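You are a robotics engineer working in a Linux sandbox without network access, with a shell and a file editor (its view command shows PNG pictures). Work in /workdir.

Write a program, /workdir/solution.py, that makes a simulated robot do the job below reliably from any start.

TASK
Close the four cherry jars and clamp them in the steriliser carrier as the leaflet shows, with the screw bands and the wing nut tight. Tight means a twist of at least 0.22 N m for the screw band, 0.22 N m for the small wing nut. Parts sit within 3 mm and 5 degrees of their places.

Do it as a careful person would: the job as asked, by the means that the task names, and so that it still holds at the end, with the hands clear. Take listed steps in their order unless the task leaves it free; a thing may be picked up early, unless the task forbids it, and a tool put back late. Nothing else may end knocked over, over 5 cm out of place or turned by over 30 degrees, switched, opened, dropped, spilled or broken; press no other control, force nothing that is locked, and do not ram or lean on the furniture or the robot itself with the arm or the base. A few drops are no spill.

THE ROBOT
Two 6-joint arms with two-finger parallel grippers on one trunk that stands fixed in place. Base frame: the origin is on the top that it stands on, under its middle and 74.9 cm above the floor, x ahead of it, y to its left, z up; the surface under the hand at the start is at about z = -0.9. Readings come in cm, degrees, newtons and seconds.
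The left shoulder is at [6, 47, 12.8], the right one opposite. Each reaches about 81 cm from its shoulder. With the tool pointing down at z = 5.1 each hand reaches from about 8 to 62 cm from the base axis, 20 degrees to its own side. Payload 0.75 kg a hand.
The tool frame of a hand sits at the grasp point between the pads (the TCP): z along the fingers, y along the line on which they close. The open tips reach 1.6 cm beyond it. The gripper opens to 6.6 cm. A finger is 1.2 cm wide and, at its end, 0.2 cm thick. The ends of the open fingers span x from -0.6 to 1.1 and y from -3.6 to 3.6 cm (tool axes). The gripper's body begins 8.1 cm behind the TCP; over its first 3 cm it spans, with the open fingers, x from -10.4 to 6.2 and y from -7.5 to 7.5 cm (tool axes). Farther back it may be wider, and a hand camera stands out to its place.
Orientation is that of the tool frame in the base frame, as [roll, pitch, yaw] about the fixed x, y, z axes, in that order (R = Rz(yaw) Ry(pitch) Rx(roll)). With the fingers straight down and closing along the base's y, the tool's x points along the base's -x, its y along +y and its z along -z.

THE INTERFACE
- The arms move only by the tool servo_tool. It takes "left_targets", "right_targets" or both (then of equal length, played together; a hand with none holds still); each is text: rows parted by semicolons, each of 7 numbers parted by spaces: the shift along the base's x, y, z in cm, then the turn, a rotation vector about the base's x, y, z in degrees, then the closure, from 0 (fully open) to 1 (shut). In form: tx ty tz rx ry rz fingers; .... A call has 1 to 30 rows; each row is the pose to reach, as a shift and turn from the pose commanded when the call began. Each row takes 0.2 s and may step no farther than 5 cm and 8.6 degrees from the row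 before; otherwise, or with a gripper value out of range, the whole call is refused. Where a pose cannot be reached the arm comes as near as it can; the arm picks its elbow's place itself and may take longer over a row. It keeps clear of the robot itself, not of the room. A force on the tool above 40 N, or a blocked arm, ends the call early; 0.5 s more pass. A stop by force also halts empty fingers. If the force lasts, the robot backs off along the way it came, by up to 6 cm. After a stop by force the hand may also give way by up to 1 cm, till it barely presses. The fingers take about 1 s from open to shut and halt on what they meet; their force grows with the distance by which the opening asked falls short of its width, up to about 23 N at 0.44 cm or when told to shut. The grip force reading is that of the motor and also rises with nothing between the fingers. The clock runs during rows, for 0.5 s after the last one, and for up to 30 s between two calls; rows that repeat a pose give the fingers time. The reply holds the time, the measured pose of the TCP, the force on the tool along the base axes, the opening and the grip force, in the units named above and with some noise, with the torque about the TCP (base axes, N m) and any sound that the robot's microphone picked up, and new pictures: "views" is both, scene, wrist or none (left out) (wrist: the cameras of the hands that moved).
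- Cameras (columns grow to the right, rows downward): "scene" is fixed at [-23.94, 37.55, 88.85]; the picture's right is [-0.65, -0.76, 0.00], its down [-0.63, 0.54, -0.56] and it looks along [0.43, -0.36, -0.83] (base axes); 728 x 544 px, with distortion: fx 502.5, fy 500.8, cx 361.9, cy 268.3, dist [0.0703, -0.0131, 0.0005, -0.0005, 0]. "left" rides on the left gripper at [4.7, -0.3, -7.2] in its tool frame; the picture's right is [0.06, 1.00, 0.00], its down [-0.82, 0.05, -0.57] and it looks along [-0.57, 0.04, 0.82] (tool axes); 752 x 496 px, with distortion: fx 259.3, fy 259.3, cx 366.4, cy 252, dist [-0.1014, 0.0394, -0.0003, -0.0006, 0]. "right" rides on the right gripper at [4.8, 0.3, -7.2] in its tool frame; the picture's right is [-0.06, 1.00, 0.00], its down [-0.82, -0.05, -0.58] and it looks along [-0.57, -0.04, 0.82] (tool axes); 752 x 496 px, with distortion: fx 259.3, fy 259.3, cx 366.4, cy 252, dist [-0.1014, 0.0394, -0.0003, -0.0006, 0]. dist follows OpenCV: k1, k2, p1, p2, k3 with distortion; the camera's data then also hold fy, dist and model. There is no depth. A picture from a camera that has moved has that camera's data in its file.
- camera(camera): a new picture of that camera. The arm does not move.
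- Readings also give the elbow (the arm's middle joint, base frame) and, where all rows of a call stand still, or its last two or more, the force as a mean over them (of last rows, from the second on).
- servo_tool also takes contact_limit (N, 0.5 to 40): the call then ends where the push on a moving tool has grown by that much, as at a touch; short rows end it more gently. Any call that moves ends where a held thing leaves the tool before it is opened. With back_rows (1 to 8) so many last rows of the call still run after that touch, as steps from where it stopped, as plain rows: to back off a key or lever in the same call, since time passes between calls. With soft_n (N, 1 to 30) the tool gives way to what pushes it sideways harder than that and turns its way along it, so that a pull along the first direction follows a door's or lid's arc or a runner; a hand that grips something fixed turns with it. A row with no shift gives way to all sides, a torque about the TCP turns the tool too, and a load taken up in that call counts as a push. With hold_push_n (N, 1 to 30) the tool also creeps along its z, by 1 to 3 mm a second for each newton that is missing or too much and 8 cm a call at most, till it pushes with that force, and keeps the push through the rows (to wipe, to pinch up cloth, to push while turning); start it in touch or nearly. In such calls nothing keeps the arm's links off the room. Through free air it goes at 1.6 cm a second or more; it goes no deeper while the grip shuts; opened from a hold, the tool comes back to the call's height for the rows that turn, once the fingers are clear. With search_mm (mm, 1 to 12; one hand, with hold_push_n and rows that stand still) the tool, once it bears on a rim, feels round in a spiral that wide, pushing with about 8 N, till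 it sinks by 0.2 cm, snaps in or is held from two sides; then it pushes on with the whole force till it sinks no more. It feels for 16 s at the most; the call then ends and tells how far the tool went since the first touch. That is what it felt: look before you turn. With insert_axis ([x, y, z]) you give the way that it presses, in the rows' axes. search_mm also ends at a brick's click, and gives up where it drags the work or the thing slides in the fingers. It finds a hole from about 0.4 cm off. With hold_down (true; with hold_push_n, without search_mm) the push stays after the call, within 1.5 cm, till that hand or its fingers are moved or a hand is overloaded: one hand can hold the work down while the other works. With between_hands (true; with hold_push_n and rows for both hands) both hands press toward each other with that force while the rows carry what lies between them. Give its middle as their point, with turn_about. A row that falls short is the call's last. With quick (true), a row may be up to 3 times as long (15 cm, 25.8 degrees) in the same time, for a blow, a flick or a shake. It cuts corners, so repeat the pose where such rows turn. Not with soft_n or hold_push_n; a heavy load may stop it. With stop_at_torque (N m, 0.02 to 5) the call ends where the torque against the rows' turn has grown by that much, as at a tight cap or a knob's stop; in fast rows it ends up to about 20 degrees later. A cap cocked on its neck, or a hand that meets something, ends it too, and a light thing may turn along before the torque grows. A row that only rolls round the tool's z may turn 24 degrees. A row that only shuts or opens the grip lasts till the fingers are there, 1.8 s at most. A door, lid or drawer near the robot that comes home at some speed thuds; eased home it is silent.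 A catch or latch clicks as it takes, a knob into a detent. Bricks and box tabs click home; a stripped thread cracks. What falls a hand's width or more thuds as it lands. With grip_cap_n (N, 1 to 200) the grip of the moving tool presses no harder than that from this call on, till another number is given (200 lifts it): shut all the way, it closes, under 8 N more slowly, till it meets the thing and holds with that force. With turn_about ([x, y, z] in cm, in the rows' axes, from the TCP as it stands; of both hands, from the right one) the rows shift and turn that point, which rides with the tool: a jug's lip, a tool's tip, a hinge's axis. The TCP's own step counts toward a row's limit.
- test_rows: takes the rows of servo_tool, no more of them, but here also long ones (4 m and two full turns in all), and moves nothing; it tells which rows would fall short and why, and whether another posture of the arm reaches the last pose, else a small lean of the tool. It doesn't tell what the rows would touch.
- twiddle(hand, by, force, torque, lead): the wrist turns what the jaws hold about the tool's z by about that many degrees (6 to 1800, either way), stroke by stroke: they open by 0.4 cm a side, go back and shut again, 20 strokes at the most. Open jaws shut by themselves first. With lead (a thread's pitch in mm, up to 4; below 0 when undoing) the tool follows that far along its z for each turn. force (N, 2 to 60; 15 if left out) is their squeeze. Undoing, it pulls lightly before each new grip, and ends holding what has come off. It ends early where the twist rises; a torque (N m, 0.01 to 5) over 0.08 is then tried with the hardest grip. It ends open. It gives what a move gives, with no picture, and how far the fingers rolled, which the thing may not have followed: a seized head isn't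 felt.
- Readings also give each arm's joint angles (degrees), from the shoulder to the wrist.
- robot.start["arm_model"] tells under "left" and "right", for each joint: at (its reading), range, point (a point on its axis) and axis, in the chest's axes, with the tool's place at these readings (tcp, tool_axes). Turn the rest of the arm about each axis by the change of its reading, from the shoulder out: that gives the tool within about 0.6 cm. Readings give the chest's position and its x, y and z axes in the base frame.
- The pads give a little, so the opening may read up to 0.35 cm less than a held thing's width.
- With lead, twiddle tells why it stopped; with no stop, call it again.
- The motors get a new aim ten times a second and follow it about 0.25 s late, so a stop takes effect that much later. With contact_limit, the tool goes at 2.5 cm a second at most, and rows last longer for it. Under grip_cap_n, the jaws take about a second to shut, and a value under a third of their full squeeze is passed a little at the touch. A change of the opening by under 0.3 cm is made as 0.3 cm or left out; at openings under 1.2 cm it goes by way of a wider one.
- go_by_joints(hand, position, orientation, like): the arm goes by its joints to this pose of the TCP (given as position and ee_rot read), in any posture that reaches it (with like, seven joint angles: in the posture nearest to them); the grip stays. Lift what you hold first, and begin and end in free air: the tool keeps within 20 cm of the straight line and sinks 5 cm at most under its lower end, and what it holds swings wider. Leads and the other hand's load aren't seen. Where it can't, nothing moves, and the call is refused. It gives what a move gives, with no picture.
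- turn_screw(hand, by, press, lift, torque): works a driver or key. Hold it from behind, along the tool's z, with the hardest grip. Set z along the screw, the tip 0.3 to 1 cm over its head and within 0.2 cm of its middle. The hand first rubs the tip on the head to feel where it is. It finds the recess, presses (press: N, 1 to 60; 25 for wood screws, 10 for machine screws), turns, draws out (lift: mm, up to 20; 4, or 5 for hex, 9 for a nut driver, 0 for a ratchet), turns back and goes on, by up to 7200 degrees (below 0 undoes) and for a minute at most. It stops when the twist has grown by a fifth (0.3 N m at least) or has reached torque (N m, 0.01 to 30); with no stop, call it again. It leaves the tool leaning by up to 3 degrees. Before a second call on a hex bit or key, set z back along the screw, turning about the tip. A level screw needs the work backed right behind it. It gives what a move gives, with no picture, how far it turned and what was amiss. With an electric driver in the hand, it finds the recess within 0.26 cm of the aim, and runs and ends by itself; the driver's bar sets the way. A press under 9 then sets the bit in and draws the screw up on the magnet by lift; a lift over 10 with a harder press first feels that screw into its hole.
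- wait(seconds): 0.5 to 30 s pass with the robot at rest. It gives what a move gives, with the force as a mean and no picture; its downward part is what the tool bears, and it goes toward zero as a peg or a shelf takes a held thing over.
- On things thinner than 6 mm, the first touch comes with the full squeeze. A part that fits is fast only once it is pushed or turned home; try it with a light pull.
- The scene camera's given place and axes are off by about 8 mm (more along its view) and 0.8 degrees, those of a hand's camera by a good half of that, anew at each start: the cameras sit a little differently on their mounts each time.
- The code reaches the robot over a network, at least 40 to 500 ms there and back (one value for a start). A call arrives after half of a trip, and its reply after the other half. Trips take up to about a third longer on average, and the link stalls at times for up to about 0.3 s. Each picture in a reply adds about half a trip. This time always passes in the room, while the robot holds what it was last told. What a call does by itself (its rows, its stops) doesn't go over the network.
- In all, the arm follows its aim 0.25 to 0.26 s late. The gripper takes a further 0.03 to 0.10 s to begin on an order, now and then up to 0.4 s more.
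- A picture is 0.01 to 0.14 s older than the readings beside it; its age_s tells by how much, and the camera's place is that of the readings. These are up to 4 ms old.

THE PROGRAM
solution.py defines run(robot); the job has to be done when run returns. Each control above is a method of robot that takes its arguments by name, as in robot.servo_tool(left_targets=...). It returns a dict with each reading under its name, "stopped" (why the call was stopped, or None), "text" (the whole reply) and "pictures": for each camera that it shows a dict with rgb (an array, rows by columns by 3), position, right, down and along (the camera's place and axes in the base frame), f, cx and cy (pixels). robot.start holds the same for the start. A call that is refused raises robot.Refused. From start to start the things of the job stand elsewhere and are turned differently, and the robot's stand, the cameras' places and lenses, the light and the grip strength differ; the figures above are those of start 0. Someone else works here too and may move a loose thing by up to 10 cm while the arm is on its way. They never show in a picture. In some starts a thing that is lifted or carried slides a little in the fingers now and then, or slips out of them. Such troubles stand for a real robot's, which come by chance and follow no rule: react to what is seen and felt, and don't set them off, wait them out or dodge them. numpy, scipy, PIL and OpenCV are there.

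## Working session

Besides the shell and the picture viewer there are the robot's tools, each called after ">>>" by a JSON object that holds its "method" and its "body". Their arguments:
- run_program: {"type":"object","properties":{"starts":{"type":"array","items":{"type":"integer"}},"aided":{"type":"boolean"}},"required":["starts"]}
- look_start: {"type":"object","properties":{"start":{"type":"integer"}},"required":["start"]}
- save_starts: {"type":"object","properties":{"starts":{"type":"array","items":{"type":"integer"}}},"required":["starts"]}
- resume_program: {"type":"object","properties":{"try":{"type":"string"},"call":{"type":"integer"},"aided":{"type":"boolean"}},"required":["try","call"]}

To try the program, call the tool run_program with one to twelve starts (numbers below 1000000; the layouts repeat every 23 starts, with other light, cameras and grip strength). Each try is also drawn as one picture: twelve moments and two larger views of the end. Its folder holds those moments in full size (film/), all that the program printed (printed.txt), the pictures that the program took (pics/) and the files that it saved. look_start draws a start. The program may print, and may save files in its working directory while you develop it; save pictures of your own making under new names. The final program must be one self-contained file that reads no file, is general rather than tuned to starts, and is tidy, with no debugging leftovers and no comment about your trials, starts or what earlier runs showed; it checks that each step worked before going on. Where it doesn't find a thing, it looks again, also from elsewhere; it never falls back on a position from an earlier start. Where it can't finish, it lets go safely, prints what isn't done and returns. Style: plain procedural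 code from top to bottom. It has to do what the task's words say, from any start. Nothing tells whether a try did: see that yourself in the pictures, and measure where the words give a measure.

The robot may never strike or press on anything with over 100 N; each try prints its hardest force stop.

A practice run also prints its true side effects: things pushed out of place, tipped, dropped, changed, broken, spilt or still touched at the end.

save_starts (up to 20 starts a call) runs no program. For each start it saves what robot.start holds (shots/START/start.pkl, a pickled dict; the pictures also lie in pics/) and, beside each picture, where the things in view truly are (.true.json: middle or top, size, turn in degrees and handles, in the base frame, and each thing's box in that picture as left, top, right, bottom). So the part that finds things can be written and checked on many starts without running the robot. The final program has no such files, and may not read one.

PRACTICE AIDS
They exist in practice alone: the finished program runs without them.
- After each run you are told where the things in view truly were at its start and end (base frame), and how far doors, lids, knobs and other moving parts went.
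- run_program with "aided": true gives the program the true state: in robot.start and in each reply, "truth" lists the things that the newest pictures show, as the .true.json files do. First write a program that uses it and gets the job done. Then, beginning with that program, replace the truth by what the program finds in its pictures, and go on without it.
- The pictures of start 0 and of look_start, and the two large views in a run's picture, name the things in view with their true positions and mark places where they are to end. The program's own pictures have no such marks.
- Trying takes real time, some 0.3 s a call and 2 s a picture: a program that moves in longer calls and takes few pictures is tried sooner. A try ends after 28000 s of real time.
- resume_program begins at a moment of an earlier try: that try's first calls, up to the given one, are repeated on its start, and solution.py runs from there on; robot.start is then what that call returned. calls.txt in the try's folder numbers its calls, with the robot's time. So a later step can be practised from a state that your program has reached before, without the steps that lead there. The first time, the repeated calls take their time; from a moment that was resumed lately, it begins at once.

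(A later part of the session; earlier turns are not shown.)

```bash
cd /workdir && ls && wc -l src/*.py dev/*.py && cat src/p1_geometry.py src/p2_vision.py
```

```text
__pycache__
dev
pics
runs
shots
solution.py
src
start0
v
   105 src/p1_geometry.py
   338 src/p2_vision.py
   210 src/p3_motion.py
   457 src/p4_task.py
    91 dev/ba.py
    24 dev/ba2.py
    10 dev/common.py
    28 dev/e1.py
    21 dev/e2.py
    43 dev/e3.py
     9 dev/e4.py
    24 dev/e5.py
    18 dev/e6.py
    19 dev/e7.py
    58 dev/e8.py
    61 dev/harness.py
    36 dev/km.py
    52 dev/km2.py
    58 dev/lib0.py
    42 dev/lib1.py
    90 dev/lib2.py
    34 dev/lib3.py
    12 dev/mont.py
    40 dev/off.py
    21 dev/t1.py
    21 dev/t10.py
     8 dev/t11.py
    23 dev/t12.py
    15 dev/t2.py
     5 dev/t3.py
    10 dev/t4.py
     9 dev/t5.py
    26 dev/t6.py
    19 dev/t7.py
    23 dev/t8.py
    29 dev/t9.py
    84 dev/vis0.py
  2173 total
"""Close four cherry jars and clamp them in the steriliser carrier. Units: cm, degrees, newtons."""
import cv2
import numpy as np
from numpy.linalg import inv, norm
from scipy.optimize import least_squares, linear_sum_assignment
from scipy.signal import fftconvolve
from scipy.spatial.transform import Rotation

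X, Y, Z = np.eye(3)
ZERO = np.zeros(3)

# The robot.
SIDE = {"left": 1, "right": -1}
SHOULDER = {"left": np.array([6, 47, 12.8]), "right": np.array([6, -47, 12.8])}
UPPER_ARM, FOREARM, HAND = 30.594, 30.0, 20.0
LINKS = ((Z, 0), (Y, UPPER_ARM), (Y, FOREARM), (Z, 0), (Y, HAND), (Z, 0))
FULL_OPENING = 6.6


# ---------------------------------------------------------------- frames and arm kinematics

def frame(position=ZERO, rotation=ZERO):
    """A 4 x 4 pose from a position and a rotation vector."""
    pose = np.eye(4)
    pose[:3, :3] = cv2.Rodrigues(np.radians(np.asarray(rotation, float)))[0]
    pose[:3, 3] = position
    return pose


def apply(pose, points):
    return np.asarray(points) @ pose[:3, :3].T + pose[:3, 3]


def difference(pose, base):
    """The shift and turn, in the outer axes, that lead from base to pose."""
    turn = Rotation.from_matrix(pose[:3, :3] @ base[:3, :3].T).as_rotvec(degrees=True)
    return np.r_[pose[:3, 3] - base[:3, 3], turn]


def moved(pose, shift=ZERO, turn=ZERO):
    """The pose shifted, and turned about its own origin, in the outer axes."""
    result = frame(rotation=turn) @ pose
    result[:3, 3] = pose[:3, 3] + shift
    return result


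def wrap(angle, period=360):
    return (angle + period / 2) % period - period / 2


def bearing(vector):
    return np.degrees(np.arctan2(vector[1], vector[0]))


def direction(angle):
    angle = np.radians(angle)
    return np.stack([np.cos(angle), np.sin(angle), 0 * angle], -1)


def forward(hand, joints):
    pose = frame(SHOULDER[hand])
    for (axis, length), angle in zip(LINKS, joints):
        pose = pose @ frame(rotation=axis * angle)
        pose[:3, 3] += length * pose[:3, 2]
    return pose


def inverse(hand, pose):
    """Joint angles for a tool pose, elbow up; beyond its reach the arm comes out stretched."""
    wrist = pose[:3, 3] - HAND * pose[:3, 2] - SHOULDER[hand]
    elbow = np.arccos(min((wrist @ wrist - UPPER_ARM ** 2 - FOREARM ** 2) / (2 * UPPER_ARM * FOREARM), 1))
    shoulder = (np.arctan2(norm(wrist[:2]), wrist[2])
                - np.arctan2(FOREARM * np.sin(elbow), UPPER_ARM + FOREARM * np.cos(elbow)))
    swing = np.arctan2(wrist[1], wrist[0])
    rest = Rotation.from_euler("ZY", [swing, shoulder + elbow]).inv() * Rotation.from_matrix(pose[:3, :3])
    return np.degrees(np.r_[swing, shoulder, elbow, rest.as_euler("ZYZ")])


def tool_pose(position, heading, along=-Z):
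    """A tool pose with the fingers along a direction and the camera looking toward a heading."""
    axis = np.cross(-Z, along)
    lean = np.degrees(np.arctan2(norm(axis), -along[2]))
    return frame(position, axis * lean / max(norm(axis), 1e-9)) @ frame(rotation=Z * heading) @ frame(rotation=Y * 180)


def true_tool(arm, joints):
    """Where the tool really is at these read joint angles."""
    return arm["base"] @ forward(arm["hand"], joints + arm["offsets"])


def joints_for(arm, pose):
    """The read joint angles at which the tool really is at this pose."""
    return inverse(arm["hand"], inv(arm["base"]) @ pose) - arm["offsets"]


def read_tool(reply, hand):
    return frame(reply[hand + "_position"],
                 Rotation.from_euler("xyz", reply[hand + "_ee_rot"], degrees=True).as_rotvec(degrees=True))


def read_mount(reply, hand):
    """The hand camera's given pose in the tool frame."""
    picture = reply["pictures"][hand]
    axes = Rotation.from_matrix(np.array([picture["right"], picture["down"], picture["along"]]).T)
    return inv(read_tool(reply, hand)) @ frame(picture["position"], axes.as_rotvec(degrees=True))


# ---------------------------------------------------------------- the parts

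# A finger's outline in the tool frame, with y counted from its pad.
FINGER = np.array([[-0.25, 0, 1.6], [0.8, 0, 1.6], [0.8, 0.2, 1.6], [1.9, 2.2, -3.4],
                   [2.15, 4.3, -4.0], [1.5, 4.3, -8.0], [-2.2, 0, -8.0]])
WELLS = [(4.2, 4.2), (-4.2, 4.2), (-4.2, -4.2), (4.2, -4.2)]


def spokes(corners, count):
    """The lines along a chain of corners, repeated evenly round z."""
    chains = [apply(frame(rotation=Z * 360 * k / count), corners) for k in range(count)]
    return [line for chain in chains for line in zip(chain, chain[1:])]


# Each shape stands on its foot. Its edges are rings (x, y, radius, z, side that shows: 1 near,
# -1 far, 0 both), walls (radius, z from, z to) and lines; its solids are tubes (x, y, inner and
# outer radius, z from, z to). It is sought by its edges at one level and by its tone.
SHAPES = {
    "carrier": {
        "rings": [(0, 0, 9.725, 0.7, 0)] + [(x, y, r, 2.38, side) for x, y in WELLS for r, side in ((2.885, -1), (3.195, 1))],
        "walls": [(0.4, 3, 12.3)], "lines": [],
        "solids": [(0, 0, 0, 9.7, 0, 0.68), (0, 0, 0, 0.39, 0, 12.5)] + [(x, y, 2.89, 3.19, 0, 2.38) for x, y in WELLS],
        "level": 2.38, "yaws": range(0, 90, 4), "tone": "pale"},
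    "jar": {
        "rings": [(0, 0, 2.8, 0.1, 1), (0, 0, 2.5, 7.2, 0)], "walls": [(2.8, 0.5, 5.2)], "lines": [],
        "solids": [(0, 0, 0, 2.78, 0, 5.5), (0, 0, 2.2, 2.48, 5.5, 7.2)],
        "level": 3.0, "yaws": [0], "tone": "red"},
    "stopper": {
        "rings": [(0, 0, 2.49, 1.18, -1), (0, 0, 2.49, 1.05, 1)], "walls": [], "lines": [],
        "solids": [(0, 0, 0, 2.48, 0.6, 1.18), (0, 0, 0, 1.55, 0, 1.9)],
        "level": 1.15, "yaws": [0], "tone": "pale"},
    "band": {
        "rings": [(0, 0, 2.83, 1.65, 0), (0, 0, 1.83, 1.65, 0)], "walls": [], "lines": [],
        "solids": [(0, 0, 1.84, 2.82, 1.5, 1.65), (0, 0, 2.6, 2.82, 0, 1.65)],
        "level": 1.65, "yaws": [0], "tone": "gold"},
    "cross": {
        "rings": [(0, 0, 1.205, 2.2, 0), (0, 0, 0.445, 2.2, 0)], "walls": [],
        "lines": spokes([(1.2, 1.08, 0.35), (7.2, 1.08, 0.35), (7.2, -1.08, 0.35), (1.2, -1.08, 0.35)], 4),
        "solids": [(0, 0, 0, 1.19, 0, 2.2)] + [(*direction(a)[:2] * r, 0, 1.06, 0, 0.34)
                                               for a in (0, 90, 180, 270) for r in (1.7, 2.8, 3.9, 5.0, 6.1)],
        "level": 0.35, "yaws": range(0, 90, 4), "tone": "pale"},
    "nut": {
        "rings": [(0, 0, 0.905, 1.4, -1), (0, 0, 0.905, 0, 1), (0, 0, 0.425, 1.4, 0)], "walls": [(0.905, 0.1, 1.4)],
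        "lines": [line for y in (-0.26, 0.26) for line in spokes([(1.0, y, 1.33), (2.3, y, 1.75)], 2)],
        "solids": [(0, 0, 0, 0.89, 0, 1.4)] + [(x, 0, 0, 0.25, 0.3, 1.3) for x in (-2.4, -2, -1.6, -1.2, 1.2, 1.6, 2, 2.4)],
        "level": 1.3, "yaws": range(0, 180, 10), "tone": "dark"},
    "leaflet": {
        "rings": [], "walls": [], "lines": spokes([(0, -20, 0), (0, 20, 0)], 1),
        "solids": [(x, y, 0, r, 0, top) for y in np.linspace(-20, 20, 21)
                   for x, r, top in ((1.2, 1.3, 5), (3.2, 1.5, 10), (5.2, 1.7, 17), (8.5, 2.5, 27))],
        "level": 0.0, "yaws": range(-30, 31, 1), "tone": "pale"},
}


def edges_of(kind, eye):
    """Points and tangents along the edges of a shape, as an eye in the shape's frame sees them."""
    shape = SHAPES[kind]
    points, tangents, lines = [], [], list(shape["lines"])
    for x, y, radius, z, side in shape["rings"]:
        outward = direction(np.linspace(0, 360, int(24 + 12 * radius), endpoint=False))
        ring = outward * radius + (x, y, z)
        shows = ((eye - ring) * outward).sum(1) * side >= 0
        points.append(ring[shows])
        tangents.append(np.cross(Z, outward[shows]))
    for radius, low, high in shape["walls"]:
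        if norm(eye[:2]) > radius:
            for side in (-1, 1):
                foot = radius * direction(bearing(eye) + side * np.degrees(np.arccos(radius / norm(eye[:2]))))
                lines.append((foot + low * Z, foot + high * Z))
    for start, end in lines:
        run = np.linspace(start, end, int(norm(end - start) / 0.25) + 3)[1:-1]
        points.append(run)
        tangents.append(np.tile((end - start) / norm(end - start), (len(run), 1)))
    return np.vstack(points), np.vstack(tangents)


def hidden(points, eye, parts):
    """Which points are covered, for that eye, by the solids of the parts."""
    covered = np.zeros(len(points), bool)
    for part in parts:
        inward = inv(part["pose"])
        sight = apply(inward, eye) - apply(inward, points) + 1e-9
        start = apply(inward, points) + 0.08 * sight / norm(sight, axis=1, keepdims=True)
        for x, y, inner, outer, low, high in SHAPES[part["kind"]]["solids"]:
            enter, leave = np.clip(np.sort((np.array([[low], [high]]) - start[:, 2]) / sight[:, 2], axis=0), 0, 1)
            offset, across = start[:, :2] - (x, y), sight[:, :2]
            closest = np.clip(-(offset * across).sum(1) / (across ** 2).sum(1), enter, leave)
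            radii = norm(offset + np.array([enter, closest, leave])[..., None] * across, axis=2)
            covered |= (leave > enter) & (radii[1] < outer) & (radii.max(0) > inner)
    return covered


# ---------------------------------------------------------------- measuring in pictures

def make_view(arm, reply):
    picture = reply["pictures"][arm["hand"]]
    return {"arm": arm, "lens": {key: picture[key] for key in ("f", "fy", "cx", "cy", "dist")},
            "image": cv2.GaussianBlur(picture["rgb"].astype(np.float32), (0, 0), 0.6),
            "joints": inverse(arm["hand"], read_tool(reply, arm["hand"])),
            "opening": reply[arm["hand"] + "_grip_width"]}


def camera_of(view):
    return true_tool(view["arm"], view["joints"]) @ view["arm"]["mount"]


def project(view, camera, points):
    lens = view["lens"]
    local = apply(inv(camera), points)
    depth = np.maximum(local[..., 2], 0.05)
    x, y = local[..., 0] / depth, local[..., 1] / depth
    k1, k2, p1, p2, k3 = lens["dist"]
    r2 = np.minimum(x * x + y * y, 4.5)
    scale = 1 + r2 * (k1 + r2 * (k2 + r2 * k3))
    return np.stack([lens["cx"] + lens["f"] * (x * scale + 2 * p1 * x * y + p2 * (r2 + 2 * x * x)),
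                     lens["cy"] + lens["fy"] * (y * scale + 2 * p2 * x * y + p1 * (r2 + 2 * y * y))], -1)


def sample(image, pixels, how=cv2.INTER_LINEAR):
    pixels = np.clip(pixels, -1e4, 1e4).astype(np.float32)
    return cv2.remap(image, pixels[..., 0], pixels[..., 1], how, borderMode=cv2.BORDER_REPLICATE)


def clear_of_fingers(view):
    """A mask of the pixels that show neither a finger nor the picture's border."""
    mask = np.zeros(view["image"].shape[:2], np.uint8)
    mask[4:-4, 4:-4] = 1
    for side in (-1, 1):
        corners = (FINGER + Y * view["opening"] / 2) * (1, side, 1)
        outline = np.vstack([np.linspace(a, b, 6) for a, b in zip(corners, np.roll(corners, -1, 0))])
        polygon = [np.clip(project(view, view["arm"]["mount"], outline), -1e4, 1e4).round().astype(np.int32)]
        cv2.fillPoly(mask, polygon, 0)
        cv2.polylines(mask, polygon, True, 0, 9)
    return mask


def visible_edges(view, parts, others=()):
    """The parts' edge points that show in a view, with their pixels and the edges' normals there."""
    camera = camera_of(view)
    points, ahead = [], []
    for part in parts:
        edge, tangents = edges_of(part["kind"], apply(inv(part["pose"]), camera[:3, 3]))
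        points.append(apply(part["pose"], edge))
        ahead.append(apply(part["pose"], edge + 0.01 * tangents))
    points = np.vstack(points)
    pixels = project(view, camera, points)
    normals = (project(view, camera, np.vstack(ahead)) - pixels)[:, ::-1] * (1, -1)
    normals /= norm(normals, axis=1, keepdims=True) + 1e-12
    shows = sample(clear_of_fingers(view), pixels[None], cv2.INTER_NEAREST)[0] > 0
    shows &= ~hidden(points, camera[:3, 3], [*parts, *others])
    return points[shows], pixels[shows], normals[shows]


def seek_edges(view, pixels, normals, reach):
    """How far along each normal the likeliest edge lies, in pixels, and how clear it is (0 to 1)."""
    steps = np.arange(-reach - 1.5, reach + 1.51, 0.5)
    line = pixels[:, None] + steps[:, None] * normals[:, None]
    along = normals[:, None, ::-1] * (1, -1)
    profile = np.mean([sample(view["image"], line + k * along, cv2.INTER_CUBIC) for k in (-1.5, 0, 1.5)], 0)
    slope = np.sqrt(((profile[:, 2:] - profile[:, :-2]) ** 2).mean(2))
    before, here, after, steps = slope[:, :-2], slope[:, 1:-1], slope[:, 2:], steps[2:-2]
    peak = (here >= before) & (here > after) & (here > 2.0)
    best = np.arange(len(pixels)), (peak * np.sqrt(here) * np.exp(-1.4 * (steps / reach) ** 2)).argmax(1)
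    fine = 0.25 * (before - after)[best] / np.minimum((before + after - 2 * here)[best], -1e-6)
    return (steps[best[1]] + fine) * peak[best], np.minimum(here[best] / 10, 1) * peak[best]


def best_shift(view, pixels, normals, search):
    """The shift of the whole outline, in pixels, that lays it on the most edges."""
    shifts = np.mgrid[-search:search + 1, -search:search + 1].reshape(2, -1).T
    across, along = (sample(cv2.Scharr(view["image"], -1, *order) / 32, shifts[:, None] + pixels)
                     for order in ((1, 0), (0, 1)))
    slope = ((across + 1j * along) * (normals @ (1, -1j))[:, None])
    match = (slope ** 2).real.mean(2) / ((abs(slope) ** 2).mean(2) + 3.0 ** 2)
    return shifts[(match.mean(1) - 0.1 * (norm(shifts, axis=1) / search) ** 2).argmax()]


def fit(view, parts, spread, others=(), search=12, reaches=(5, 4, 3, 2, 2), axes=np.eye(3)):
    """Move the parts as one onto their edges in a view.

    spread tells how far off the first part may be, in three shifts and turns along the axes. Returns
    that part's pose, the share of the edges that was found, and the fit's information matrix.
    """
    start = parts[0]["pose"]
    pose, camera = start, camera_of(view)
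    axes = np.kron(np.eye(2), axes)
    prior = axes @ np.diag(np.asarray(spread, float) ** -2) @ axes.T
    for turn, reach in enumerate(reaches):
        placed = [dict(part, pose=pose @ inv(start) @ part["pose"]) for part in parts]
        points, pixels, normals = visible_edges(view, placed, others)
        if len(points) < 12:
            return start, 0.0, prior
        if turn == 0:
            offsets, clarity = normals @ best_shift(view, pixels, normals, search), 0.05
        else:
            offsets, clarity = seek_edges(view, pixels, normals, reach)
        rates = ((project(view, camera, points[:, None] + 0.01 * np.eye(3)) - pixels[:, None]) * normals[:, None]).sum(2) / 0.01
        rates = np.c_[rates, np.radians(np.cross(points - pose[:3, 3], rates))]
        step = np.zeros(6)
        for width in reach * np.array([1, 0.6, 0.4, 0.3, 0.25]):
            weighted = rates.T * clarity / (1 + ((offsets - rates @ step) / width) ** 2)
            information = weighted @ rates + prior
            step = np.linalg.solve(information, weighted @ offsets - prior @ difference(pose, start))
        pose = moved(pose, step[:3], step[3:])
    return pose, np.mean((clarity > 0.3) & (abs(offsets - rates @ step) < 1)), information


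# ---------------------------------------------------------------- finding parts on the table

CELL = 0.2


def table_map(views, low, high, height):
    """The views seen from straight above at one height: a grid, its edge directions and its tones."""
    xs, ys = np.meshgrid(np.arange(low[0], high[0], CELL), np.arange(low[1], high[1], CELL))
    grid = np.stack([xs, ys, np.full_like(xs, height)], -1)
    total, sums = np.full(xs.shape, 0.02), 0
    for view in views:
        camera = camera_of(view)
        pixels = project(view, camera, grid)
        shows = cv2.erode(sample(clear_of_fingers(view), pixels, cv2.INTER_NEAREST), np.ones((3, 3)))
        weight = shows * ((camera[2, 3] - height) / norm(grid - camera[:3, 3], axis=2)) ** 4
        flat = np.log(cv2.GaussianBlur(sample(view["image"], pixels), (0, 0), 0.7) + 10)
        slope = (cv2.Scharr(flat, -1, 1, 0) + 1j * cv2.Scharr(flat, -1, 0, 1)) / 32
        edge = (slope ** 2).mean(2) / ((abs(slope) ** 2).mean(2) + 0.035 ** 2)
        red, green, blue = np.moveaxis(flat - view["arm"]["wood"], 2, 0)
        pale = np.clip((blue - red - 0.1) / 0.2, 0, 1)
        crimson = np.clip((red - green - 0.1) / 0.2, 0, 1)
        dark = np.clip((-red - 0.1) / 0.5, 0, 1) * np.clip((blue - red) / 0.2, 0, 1)
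        gold = np.clip((2 * green - red - blue) / 0.15, 0, 1) * (1 - pale)
        sums = sums + weight * np.array([edge, pale, crimson, dark, gold])
        total += weight
    return grid, dict(zip(("edge", "pale", "red", "dark", "gold"), sums / total))


def spot(kind, views, low, high, table):
    """Likely poses of a kind of part on the table between two corners, as (score, pose), best first."""
    shape = SHAPES[kind]
    grid, maps = table_map(views, low, high, table + shape["level"])
    sides = [edges_of(kind, 1e3 * (Z + 0.1 * side * X)) for side in (-1, 1)]
    points, tangents = np.concatenate(sides, axis=1)
    level = abs(points[:, 2] - shape["level"]) < 0.5
    level &= abs(tangents[:, 2]) < 0.5
    half = int((abs(points[:, :2]).max() + 2.4) / CELL)
    cells = np.dstack(np.meshgrid(*[np.arange(-half, half + 1) * CELL] * 2))
    yaws = np.array(shape["yaws"])
    scores = []
    for yaw in yaws:
        turn = frame(rotation=Z * yaw)
        outline, body = np.zeros(cells.shape[:2], complex), np.zeros(cells.shape[:2], np.uint8)
        column, row, _ = (apply(turn, points[level]) / CELL + half).round().astype(int).T
        np.add.at(outline, (row, column), -(apply(turn, tangents[level]) @ (1, -1j, 0)) ** 2 / max(level.sum(), 1))
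        for x, y, inner, outer, _, _ in shape["solids"]:
            radius = norm(cells - apply(turn, (x, y, 0))[:2], axis=2)
            body |= (radius >= inner) & (radius <= outer)
        gap = cv2.distanceTransform(1 - body, cv2.DIST_L2, 3) * CELL
        around = (gap > 0.6) & (gap < 2.3)
        tone = fftconvolve(maps[shape["tone"]].real, body / body.sum() - around / around.sum(), "same")
        edge = fftconvolve(maps["edge"], outline, "same").real if level.any() else tone
        scores.append(np.sqrt(np.maximum(edge, 0) * np.maximum(tone, 0)))
    score, yaw = np.max(scores, 0), yaws[np.argmax(scores, 0)]
    peaks = np.argwhere((score >= cv2.dilate(score, np.ones((35, 35)))) & (score > 0.1))
    found = [(score[r, c], frame((*grid[r, c, :2], table), Z * yaw[r, c])) for r, c in peaks]
    return sorted(found, key=lambda entry: -entry[0])


# ---------------------------------------------------------------- calibration on the empty carrier

# How far off an arm may be: its six joint zeros, the pose of its base and that of its camera.
ARM_SPREAD = np.array([0.8, 0.3, 0.3, 3.0, 1.5, 2.5, 0.4, 0.4, 0.15, 0.35, 0.35, 0.3, 0.3, 0.3, 0.8, 0.35, 0.3, 0.45])


def note_wood(arm, views):
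    """Remember the colour of the table as this arm's camera shows it."""
    arm["wood"] = np.log(np.median([view["image"][:200:4, ::4] for view in views], (0, 1, 2)) + 10)


def set_errors(arm, errors):
    shoulder = frame(SHOULDER[arm["hand"]])
    arm["errors"], arm["offsets"] = errors, errors[:6]
    arm["base"] = shoulder @ frame(errors[6:9], errors[9:12]) @ inv(shoulder)
    arm["mount"] = arm["given mount"] @ frame(errors[12:15], errors[15:])


def solve_errors(arms, sightings, carrier):
    """Set the arms' errors so that all sightings agree on one level carrier, and return its pose."""
    def misfit(values):
        for arm, errors in zip(arms, values[4:].reshape(-1, 18)):
            set_errors(arm, errors * ARM_SPREAD)
        pose = moved(carrier, values[:3], Z * values[3])
        return np.concatenate([values[4:]] + [root @ difference(camera @ inv(camera_of(view)) @ pose, seen)
                                              for view, camera, seen, root in sightings])

    start = np.concatenate([np.zeros(4)] + [arm["errors"] / ARM_SPREAD for arm in arms])
    values = least_squares(misfit, start, loss="soft_l1", f_scale=3, max_nfev=12).x
    misfit(values)
    return moved(carrier, values[:3], Z * values[3])


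def sight_carrier(view, guesses, reaches):
    """Fit the empty carrier in a view from the first guess that works, or return None."""
    for guess in guesses:
        part = {"kind": "carrier", "pose": guess}
        pose, share, information = fit(view, [part], [2, 2, 2, 4, 4, 10], reaches=reaches)
        if share > 0.7 and len(visible_edges(view, [dict(part, pose=pose)])[0]) > 130:
            blurred = inv(inv(information) + np.diag([0.02] * 3 + [0.06] * 3) ** 2)
            return view, camera_of(view), pose, np.linalg.cholesky(blurred).T
    return None


def nearest_turn(pose, like, period):
    """The pose turned about its z by whole periods to come nearest to another."""
    return pose @ frame(rotation=Z * period * round(difference(like, pose)[5] / period))


def calibrate(arms, views, carrier):
    """Work out the errors of both arms from views of the carrier. Returns its pose, or None."""
    for arm in arms:
        sightings = []
        for view in [view for view in views if view["arm"] is arm and view.get("aimed")]:
            centre = carrier[:3, 3]
            guesses = (pose for rise in (0, 1.2, -1.2, 2.4, -2.4)
                       for _, pose in spot("carrier", [view], centre - 18, centre + 18, centre[2] + rise)[:1])
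            sighting = sight_carrier(view, (nearest_turn(pose, carrier, 90) for pose in guesses), (10, 10, 8, 6, 4, 3, 2))
            if sighting:
                sightings.append(sighting)
                carrier = solve_errors([arm], sightings, carrier)
        if len(sightings) < 4:
            return None
        arm["carrier"] = carrier
    for _ in range(2):
        sightings = [sight_carrier(view, [view["arm"]["carrier"]], (4, 4, 3, 2)) for view in views]
        carrier = solve_errors(arms, [sighting for sighting in sightings if sighting], carrier)
        for arm in arms:
            arm["carrier"] = carrier
    return carrier
```

```bash
cd /workdir && cat src/p3_motion.py
```

```text
# ---------------------------------------------------------------- moving an arm

SAG = np.array([0, 0.55, 0.4, 0, 0.25, 0])              # how far each joint rests beyond its command
SLACK = np.array([0.2, 0.45, 0.4, 0.1, 0.13, 0.35])     # how far friction lets each joint trail
STIFFNESS = np.array([43, 265, 227, 78, 37, 10.4])      # N m per radian
LOWEST = np.array([-170, -80, 18, -100, 8, -170])
HIGHEST = np.array([170, 78, 153, 100, 123, 170])


def new_arm(robot, hand):
    joints = inverse(hand, read_tool(robot.start, hand))
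    arm = {"robot": robot, "hand": hand, "reply": robot.start, "joints": joints, "aim": joints,
           "closure": 0.0, "given mount": read_mount(robot.start, hand)}
    set_errors(arm, np.zeros(18))
    return arm


def reading(arm, name):
    return arm["reply"][arm["hand"] + "_" + name]


def tool_of(arm):
    return true_tool(arm, arm["joints"])


def play(arm, aims, **options):
    """Send the joints through these aims, one to a row. Returns whether they ran to the end."""
    hand = arm["hand"]
    for first in range(0, len(aims), 30):
        batch, origin = aims[first:first + 30], forward(hand, arm["aim"] - SAG)
        rows = [[*difference(forward(hand, aim - SAG), origin), arm["closure"]] for aim in batch]
        text = "; ".join(" ".join(f"{value:.3f}" for value in row) for row in rows)
        reply = arm["robot"].servo_tool(**{hand + "_targets": text}, **options)
        arm.update(reply=reply, joints=inverse(hand, read_tool(reply, hand)), aim=batch[-1])
        if reply["stopped"] or any("out of reach" in key for key in reply):
            arm["aim"] = arm["joints"] + SAG
            return False
    return True


def look(arm):
    play(arm, [arm["aim"]], views="wrist")
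    return make_view(arm, arm["reply"])


def set_opening(arm, opening):
    arm["closure"] = max(1 - opening / FULL_OPENING, 0)
    play(arm, [arm["joints"]] * 2)
    play(arm, [arm["aim"]])


def move(arm, goals, pace=4.5):
    """Go through joint goals at pace cm a row, leading each joint by what friction takes off.

    Returns the way in which each joint was last told to go.
    """
    aims, here = [arm["aim"]], arm["joints"]
    for goal in goals:
        way = np.clip((goal - here) / 0.05, -1, 1)
        count = int(abs(goal - here).max() / 0.5) + 1
        aims += list(np.linspace(here, goal, count + 1) + SLACK * way)
        here = goal
    poses = [forward(arm["hand"], aim) for aim in aims]
    rows, last = [], poses[0]
    for aim, pose, following in zip(aims[1:], poses[1:], poses[2:]):
        step = difference(following, last)
        if norm(step[:3]) > pace or norm(step[3:]) > 8.2:
            rows.append(aim)
            last = pose
    play(arm, rows + [aims[-1]] * 2)
    return way


def trust_readings(arm, before, way):
    """After a move through free air, take whatever the joints trail beyond friction as sag."""
    lag = np.clip(arm["aim"] - arm["joints"], -SLACK, SLACK)
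    went = (arm["joints"] - before) * way > 0.3
    arm["aim"] = arm["joints"] + np.where(went, 0.3 * lag + 0.7 * SLACK * way, lag)


def move_freely(arm, goals, pace=4.5):
    before = ([arm["joints"]] + goals)[-2]
    way = move(arm, goals, pace)
    if not arm["reply"]["stopped"]:
        trust_readings(arm, before, way)


def wrist_nudge(arm, point, shift):
    """The change of the wrist's joints alone that shifts a point of the tool sideways."""
    tool = tool_of(arm)
    wrist = tool @ frame(-HAND * Z)
    turn = np.degrees(np.cross(Z, shift)) / (apply(tool, point)[2] - wrist[2, 3])
    return joints_for(arm, moved(wrist, turn=turn) @ frame(HAND * Z)) - arm["joints"]


def settle(arm, goal, point=ZERO, sideways=0.1, upright=0.15):
    """Bring a point of the tool to where the goal pose puts it. Returns whether it got near."""
    for attempt in range(9):
        miss = apply(goal, point) - apply(tool_of(arm), point)
        askew = norm(difference(goal, tool_of(arm))[3:]) > 1.0
        if askew or norm(miss[:2]) > 0.3 or abs(miss[2]) > upright * (1 + attempt / 8):
            move_freely(arm, [joints_for(arm, goal)], pace=1.5)
        elif norm(miss[:2]) > sideways * (1 + attempt / 8):
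            move_freely(arm, [arm["joints"] + wrist_nudge(arm, point, miss)])
        else:
            return True
        if arm["reply"]["stopped"]:
            return False
    return norm(apply(goal, point) - apply(tool_of(arm), point)) < 0.4


def pressing(arm, force):
    """The aim with which the tool, where it stands, bears down with that force."""
    heights = [forward(arm["hand"], arm["joints"] + step)[2, 3] for step in np.vstack([np.zeros(6), 0.01 * np.eye(6)])]
    give = np.degrees(-force * (np.array(heights[1:]) - heights[0]) / np.radians(0.01) / 100 / STIFFNESS)
    return arm["joints"] + give + SLACK * np.sign(give) * (abs(give) > 0.02 * force)


def reachable(arm, pose):
    joints = joints_for(arm, pose)
    return bool(np.all(joints > LOWEST) and np.all(joints < HIGHEST))


def within_reach(arm, pose):
    """The joints for a pose, with the hand leaning toward its shoulder as far as the reach demands."""
    outward = direction(bearing(pose[:3, 3] - SHOULDER[arm["hand"]]))
    for lean in range(60):
        joints = joints_for(arm, moved(pose, turn=np.cross(outward, Z) * lean))
        if joints[2] > LOWEST[2]:
            break
    return np.clip(joints, LOWEST, HIGHEST)


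# ---------------------------------------------------------------- keeping clear

# The robot's mast and arm bases as posts: x, y, radius, height over the table.
ROBOT_POSTS = [(0, 0, 5.8, 4), (0, 0, 4.5, 13), (-1, 0, 3.5, 100), (6, 47, 8, 20), (6, -47, 8, 20)]


def hand_points():
    """Points on the open hand: fingers, camera and body."""
    points = []
    for share in np.linspace(0, 1, 9):
        z, back, front, thick = np.array([1.6, -0.3, 0.8, 0.25]) + share * np.array([-5.0, -1.2, 1.1, 2.0])
        points += [(x, side * y, z) for x in np.linspace(back, front, 4) for y in (2.7, 3.3 + thick) for side in (-1, 1)]
    points += [(x, side * y, -3.7) for x in np.linspace(-1.8, 2.2, 5) for y in np.linspace(3, 7.6, 6) for side in (-1, 1)]
    points += [(x, y, -6.0) for x in (3, 4, 5, 6, 7) for y in (-2.2, -1.1, 0, 1.1, 2.2)]
    points += [(x, y, -8.1) for x in np.linspace(-5, 6.2, 7) for y in np.linspace(-7.5, 7.5, 9)]
    points += [(x, y, -8.1) for x in (-10.4, -8.5, -6.7) for y in np.linspace(-4, 4, 5)]
    return np.array(points)


HAND_POINTS = hand_points()


def assembly(cell):
    """The carrier and what has been put into it."""
    return [{"kind": "carrier", "pose": cell["carrier"]}] + [
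        {"kind": part["kind"], "pose": cell["carrier"] @ part["seat"]} for part in cell["placed"]]


def posts_of(cell, apart_from=None):
    """Everything that stands on the table as upright posts, but for those on one upright axis."""
    posts = [(x, y, radius, top + cell["table"]) for x, y, radius, top in ROBOT_POSTS]
    for part in cell["loose"] + (assembly(cell) if "carrier" in cell else []):
        for x, y, _, radius, _, top in SHAPES[part["kind"]]["solids"]:
            x, y, top = apply(part["pose"], (x, y, top))
            if apart_from is None or norm(apart_from[:2] - (x, y)) > 1:
                posts.append((x, y, radius, top))
    return np.array(posts)


def clearance(tool, posts):
    points = apply(tool, HAND_POINTS)[:, None]
    beside, above = norm(points[..., :2] - posts[:, :2], axis=2) - posts[:, 2], points[..., 2] - posts[:, 3]
    return np.maximum(beside, above).min()


def upright_path(arm, pose, start, end):
    return [within_reach(arm, moved(pose, Z * (height - pose[2, 3])))
            for height in np.linspace(start, end, int(abs(end - start) / 2) + 2)]


def travel(cell, arm, goal, hanging=1.6):
    """Rise, cross over with what hangs under the tool clear of the rod, and come down on the goal."""
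    height, here = cell["table"] + 14.8 + hanging, tool_of(arm)
    up = upright_path(arm, here, here[2, 3], max(height, here[2, 3]))
    down = upright_path(arm, goal, max(height, goal[2, 3]), goal[2, 3])
    posts, shares, crossings = posts_of(cell), np.linspace(0, 1, 13)[1:-1], []
    for rolled in (shares, np.clip(2 * shares - 1, 0, 1), np.clip(2 * shares, 0, 1), np.clip(3 * shares - 1, 0, 1)):
        poses = [true_tool(arm, up[-1] + (down[0] - up[-1]) * ([share] * 5 + [roll])) for share, roll in zip(shares, rolled)]
        crossings.append([moved(pose, Z * max(height - pose[2, 3], 0)) for pose in poses])
    crossing = max(crossings, key=lambda poses: min(2, *(clearance(pose, posts) for pose in poses)))
    move_freely(arm, up[1:] + [within_reach(arm, pose) for pose in crossing] + down)
    return norm(tool_of(arm)[:3, 3] - goal[:3, 3]) < 2.5


def park(cell, arm):
    side = SIDE[arm["hand"]]
    goal = tool_pose((28, 42 * side, 28), -50 * side)
    if norm(tool_of(arm)[:3, 3] - goal[:3, 3]) > 5:
        travel(cell, arm, goal)


def make_room(cell, arm):
    for other in cell["arms"]:
        if other is not arm:
            park(cell, other)
```

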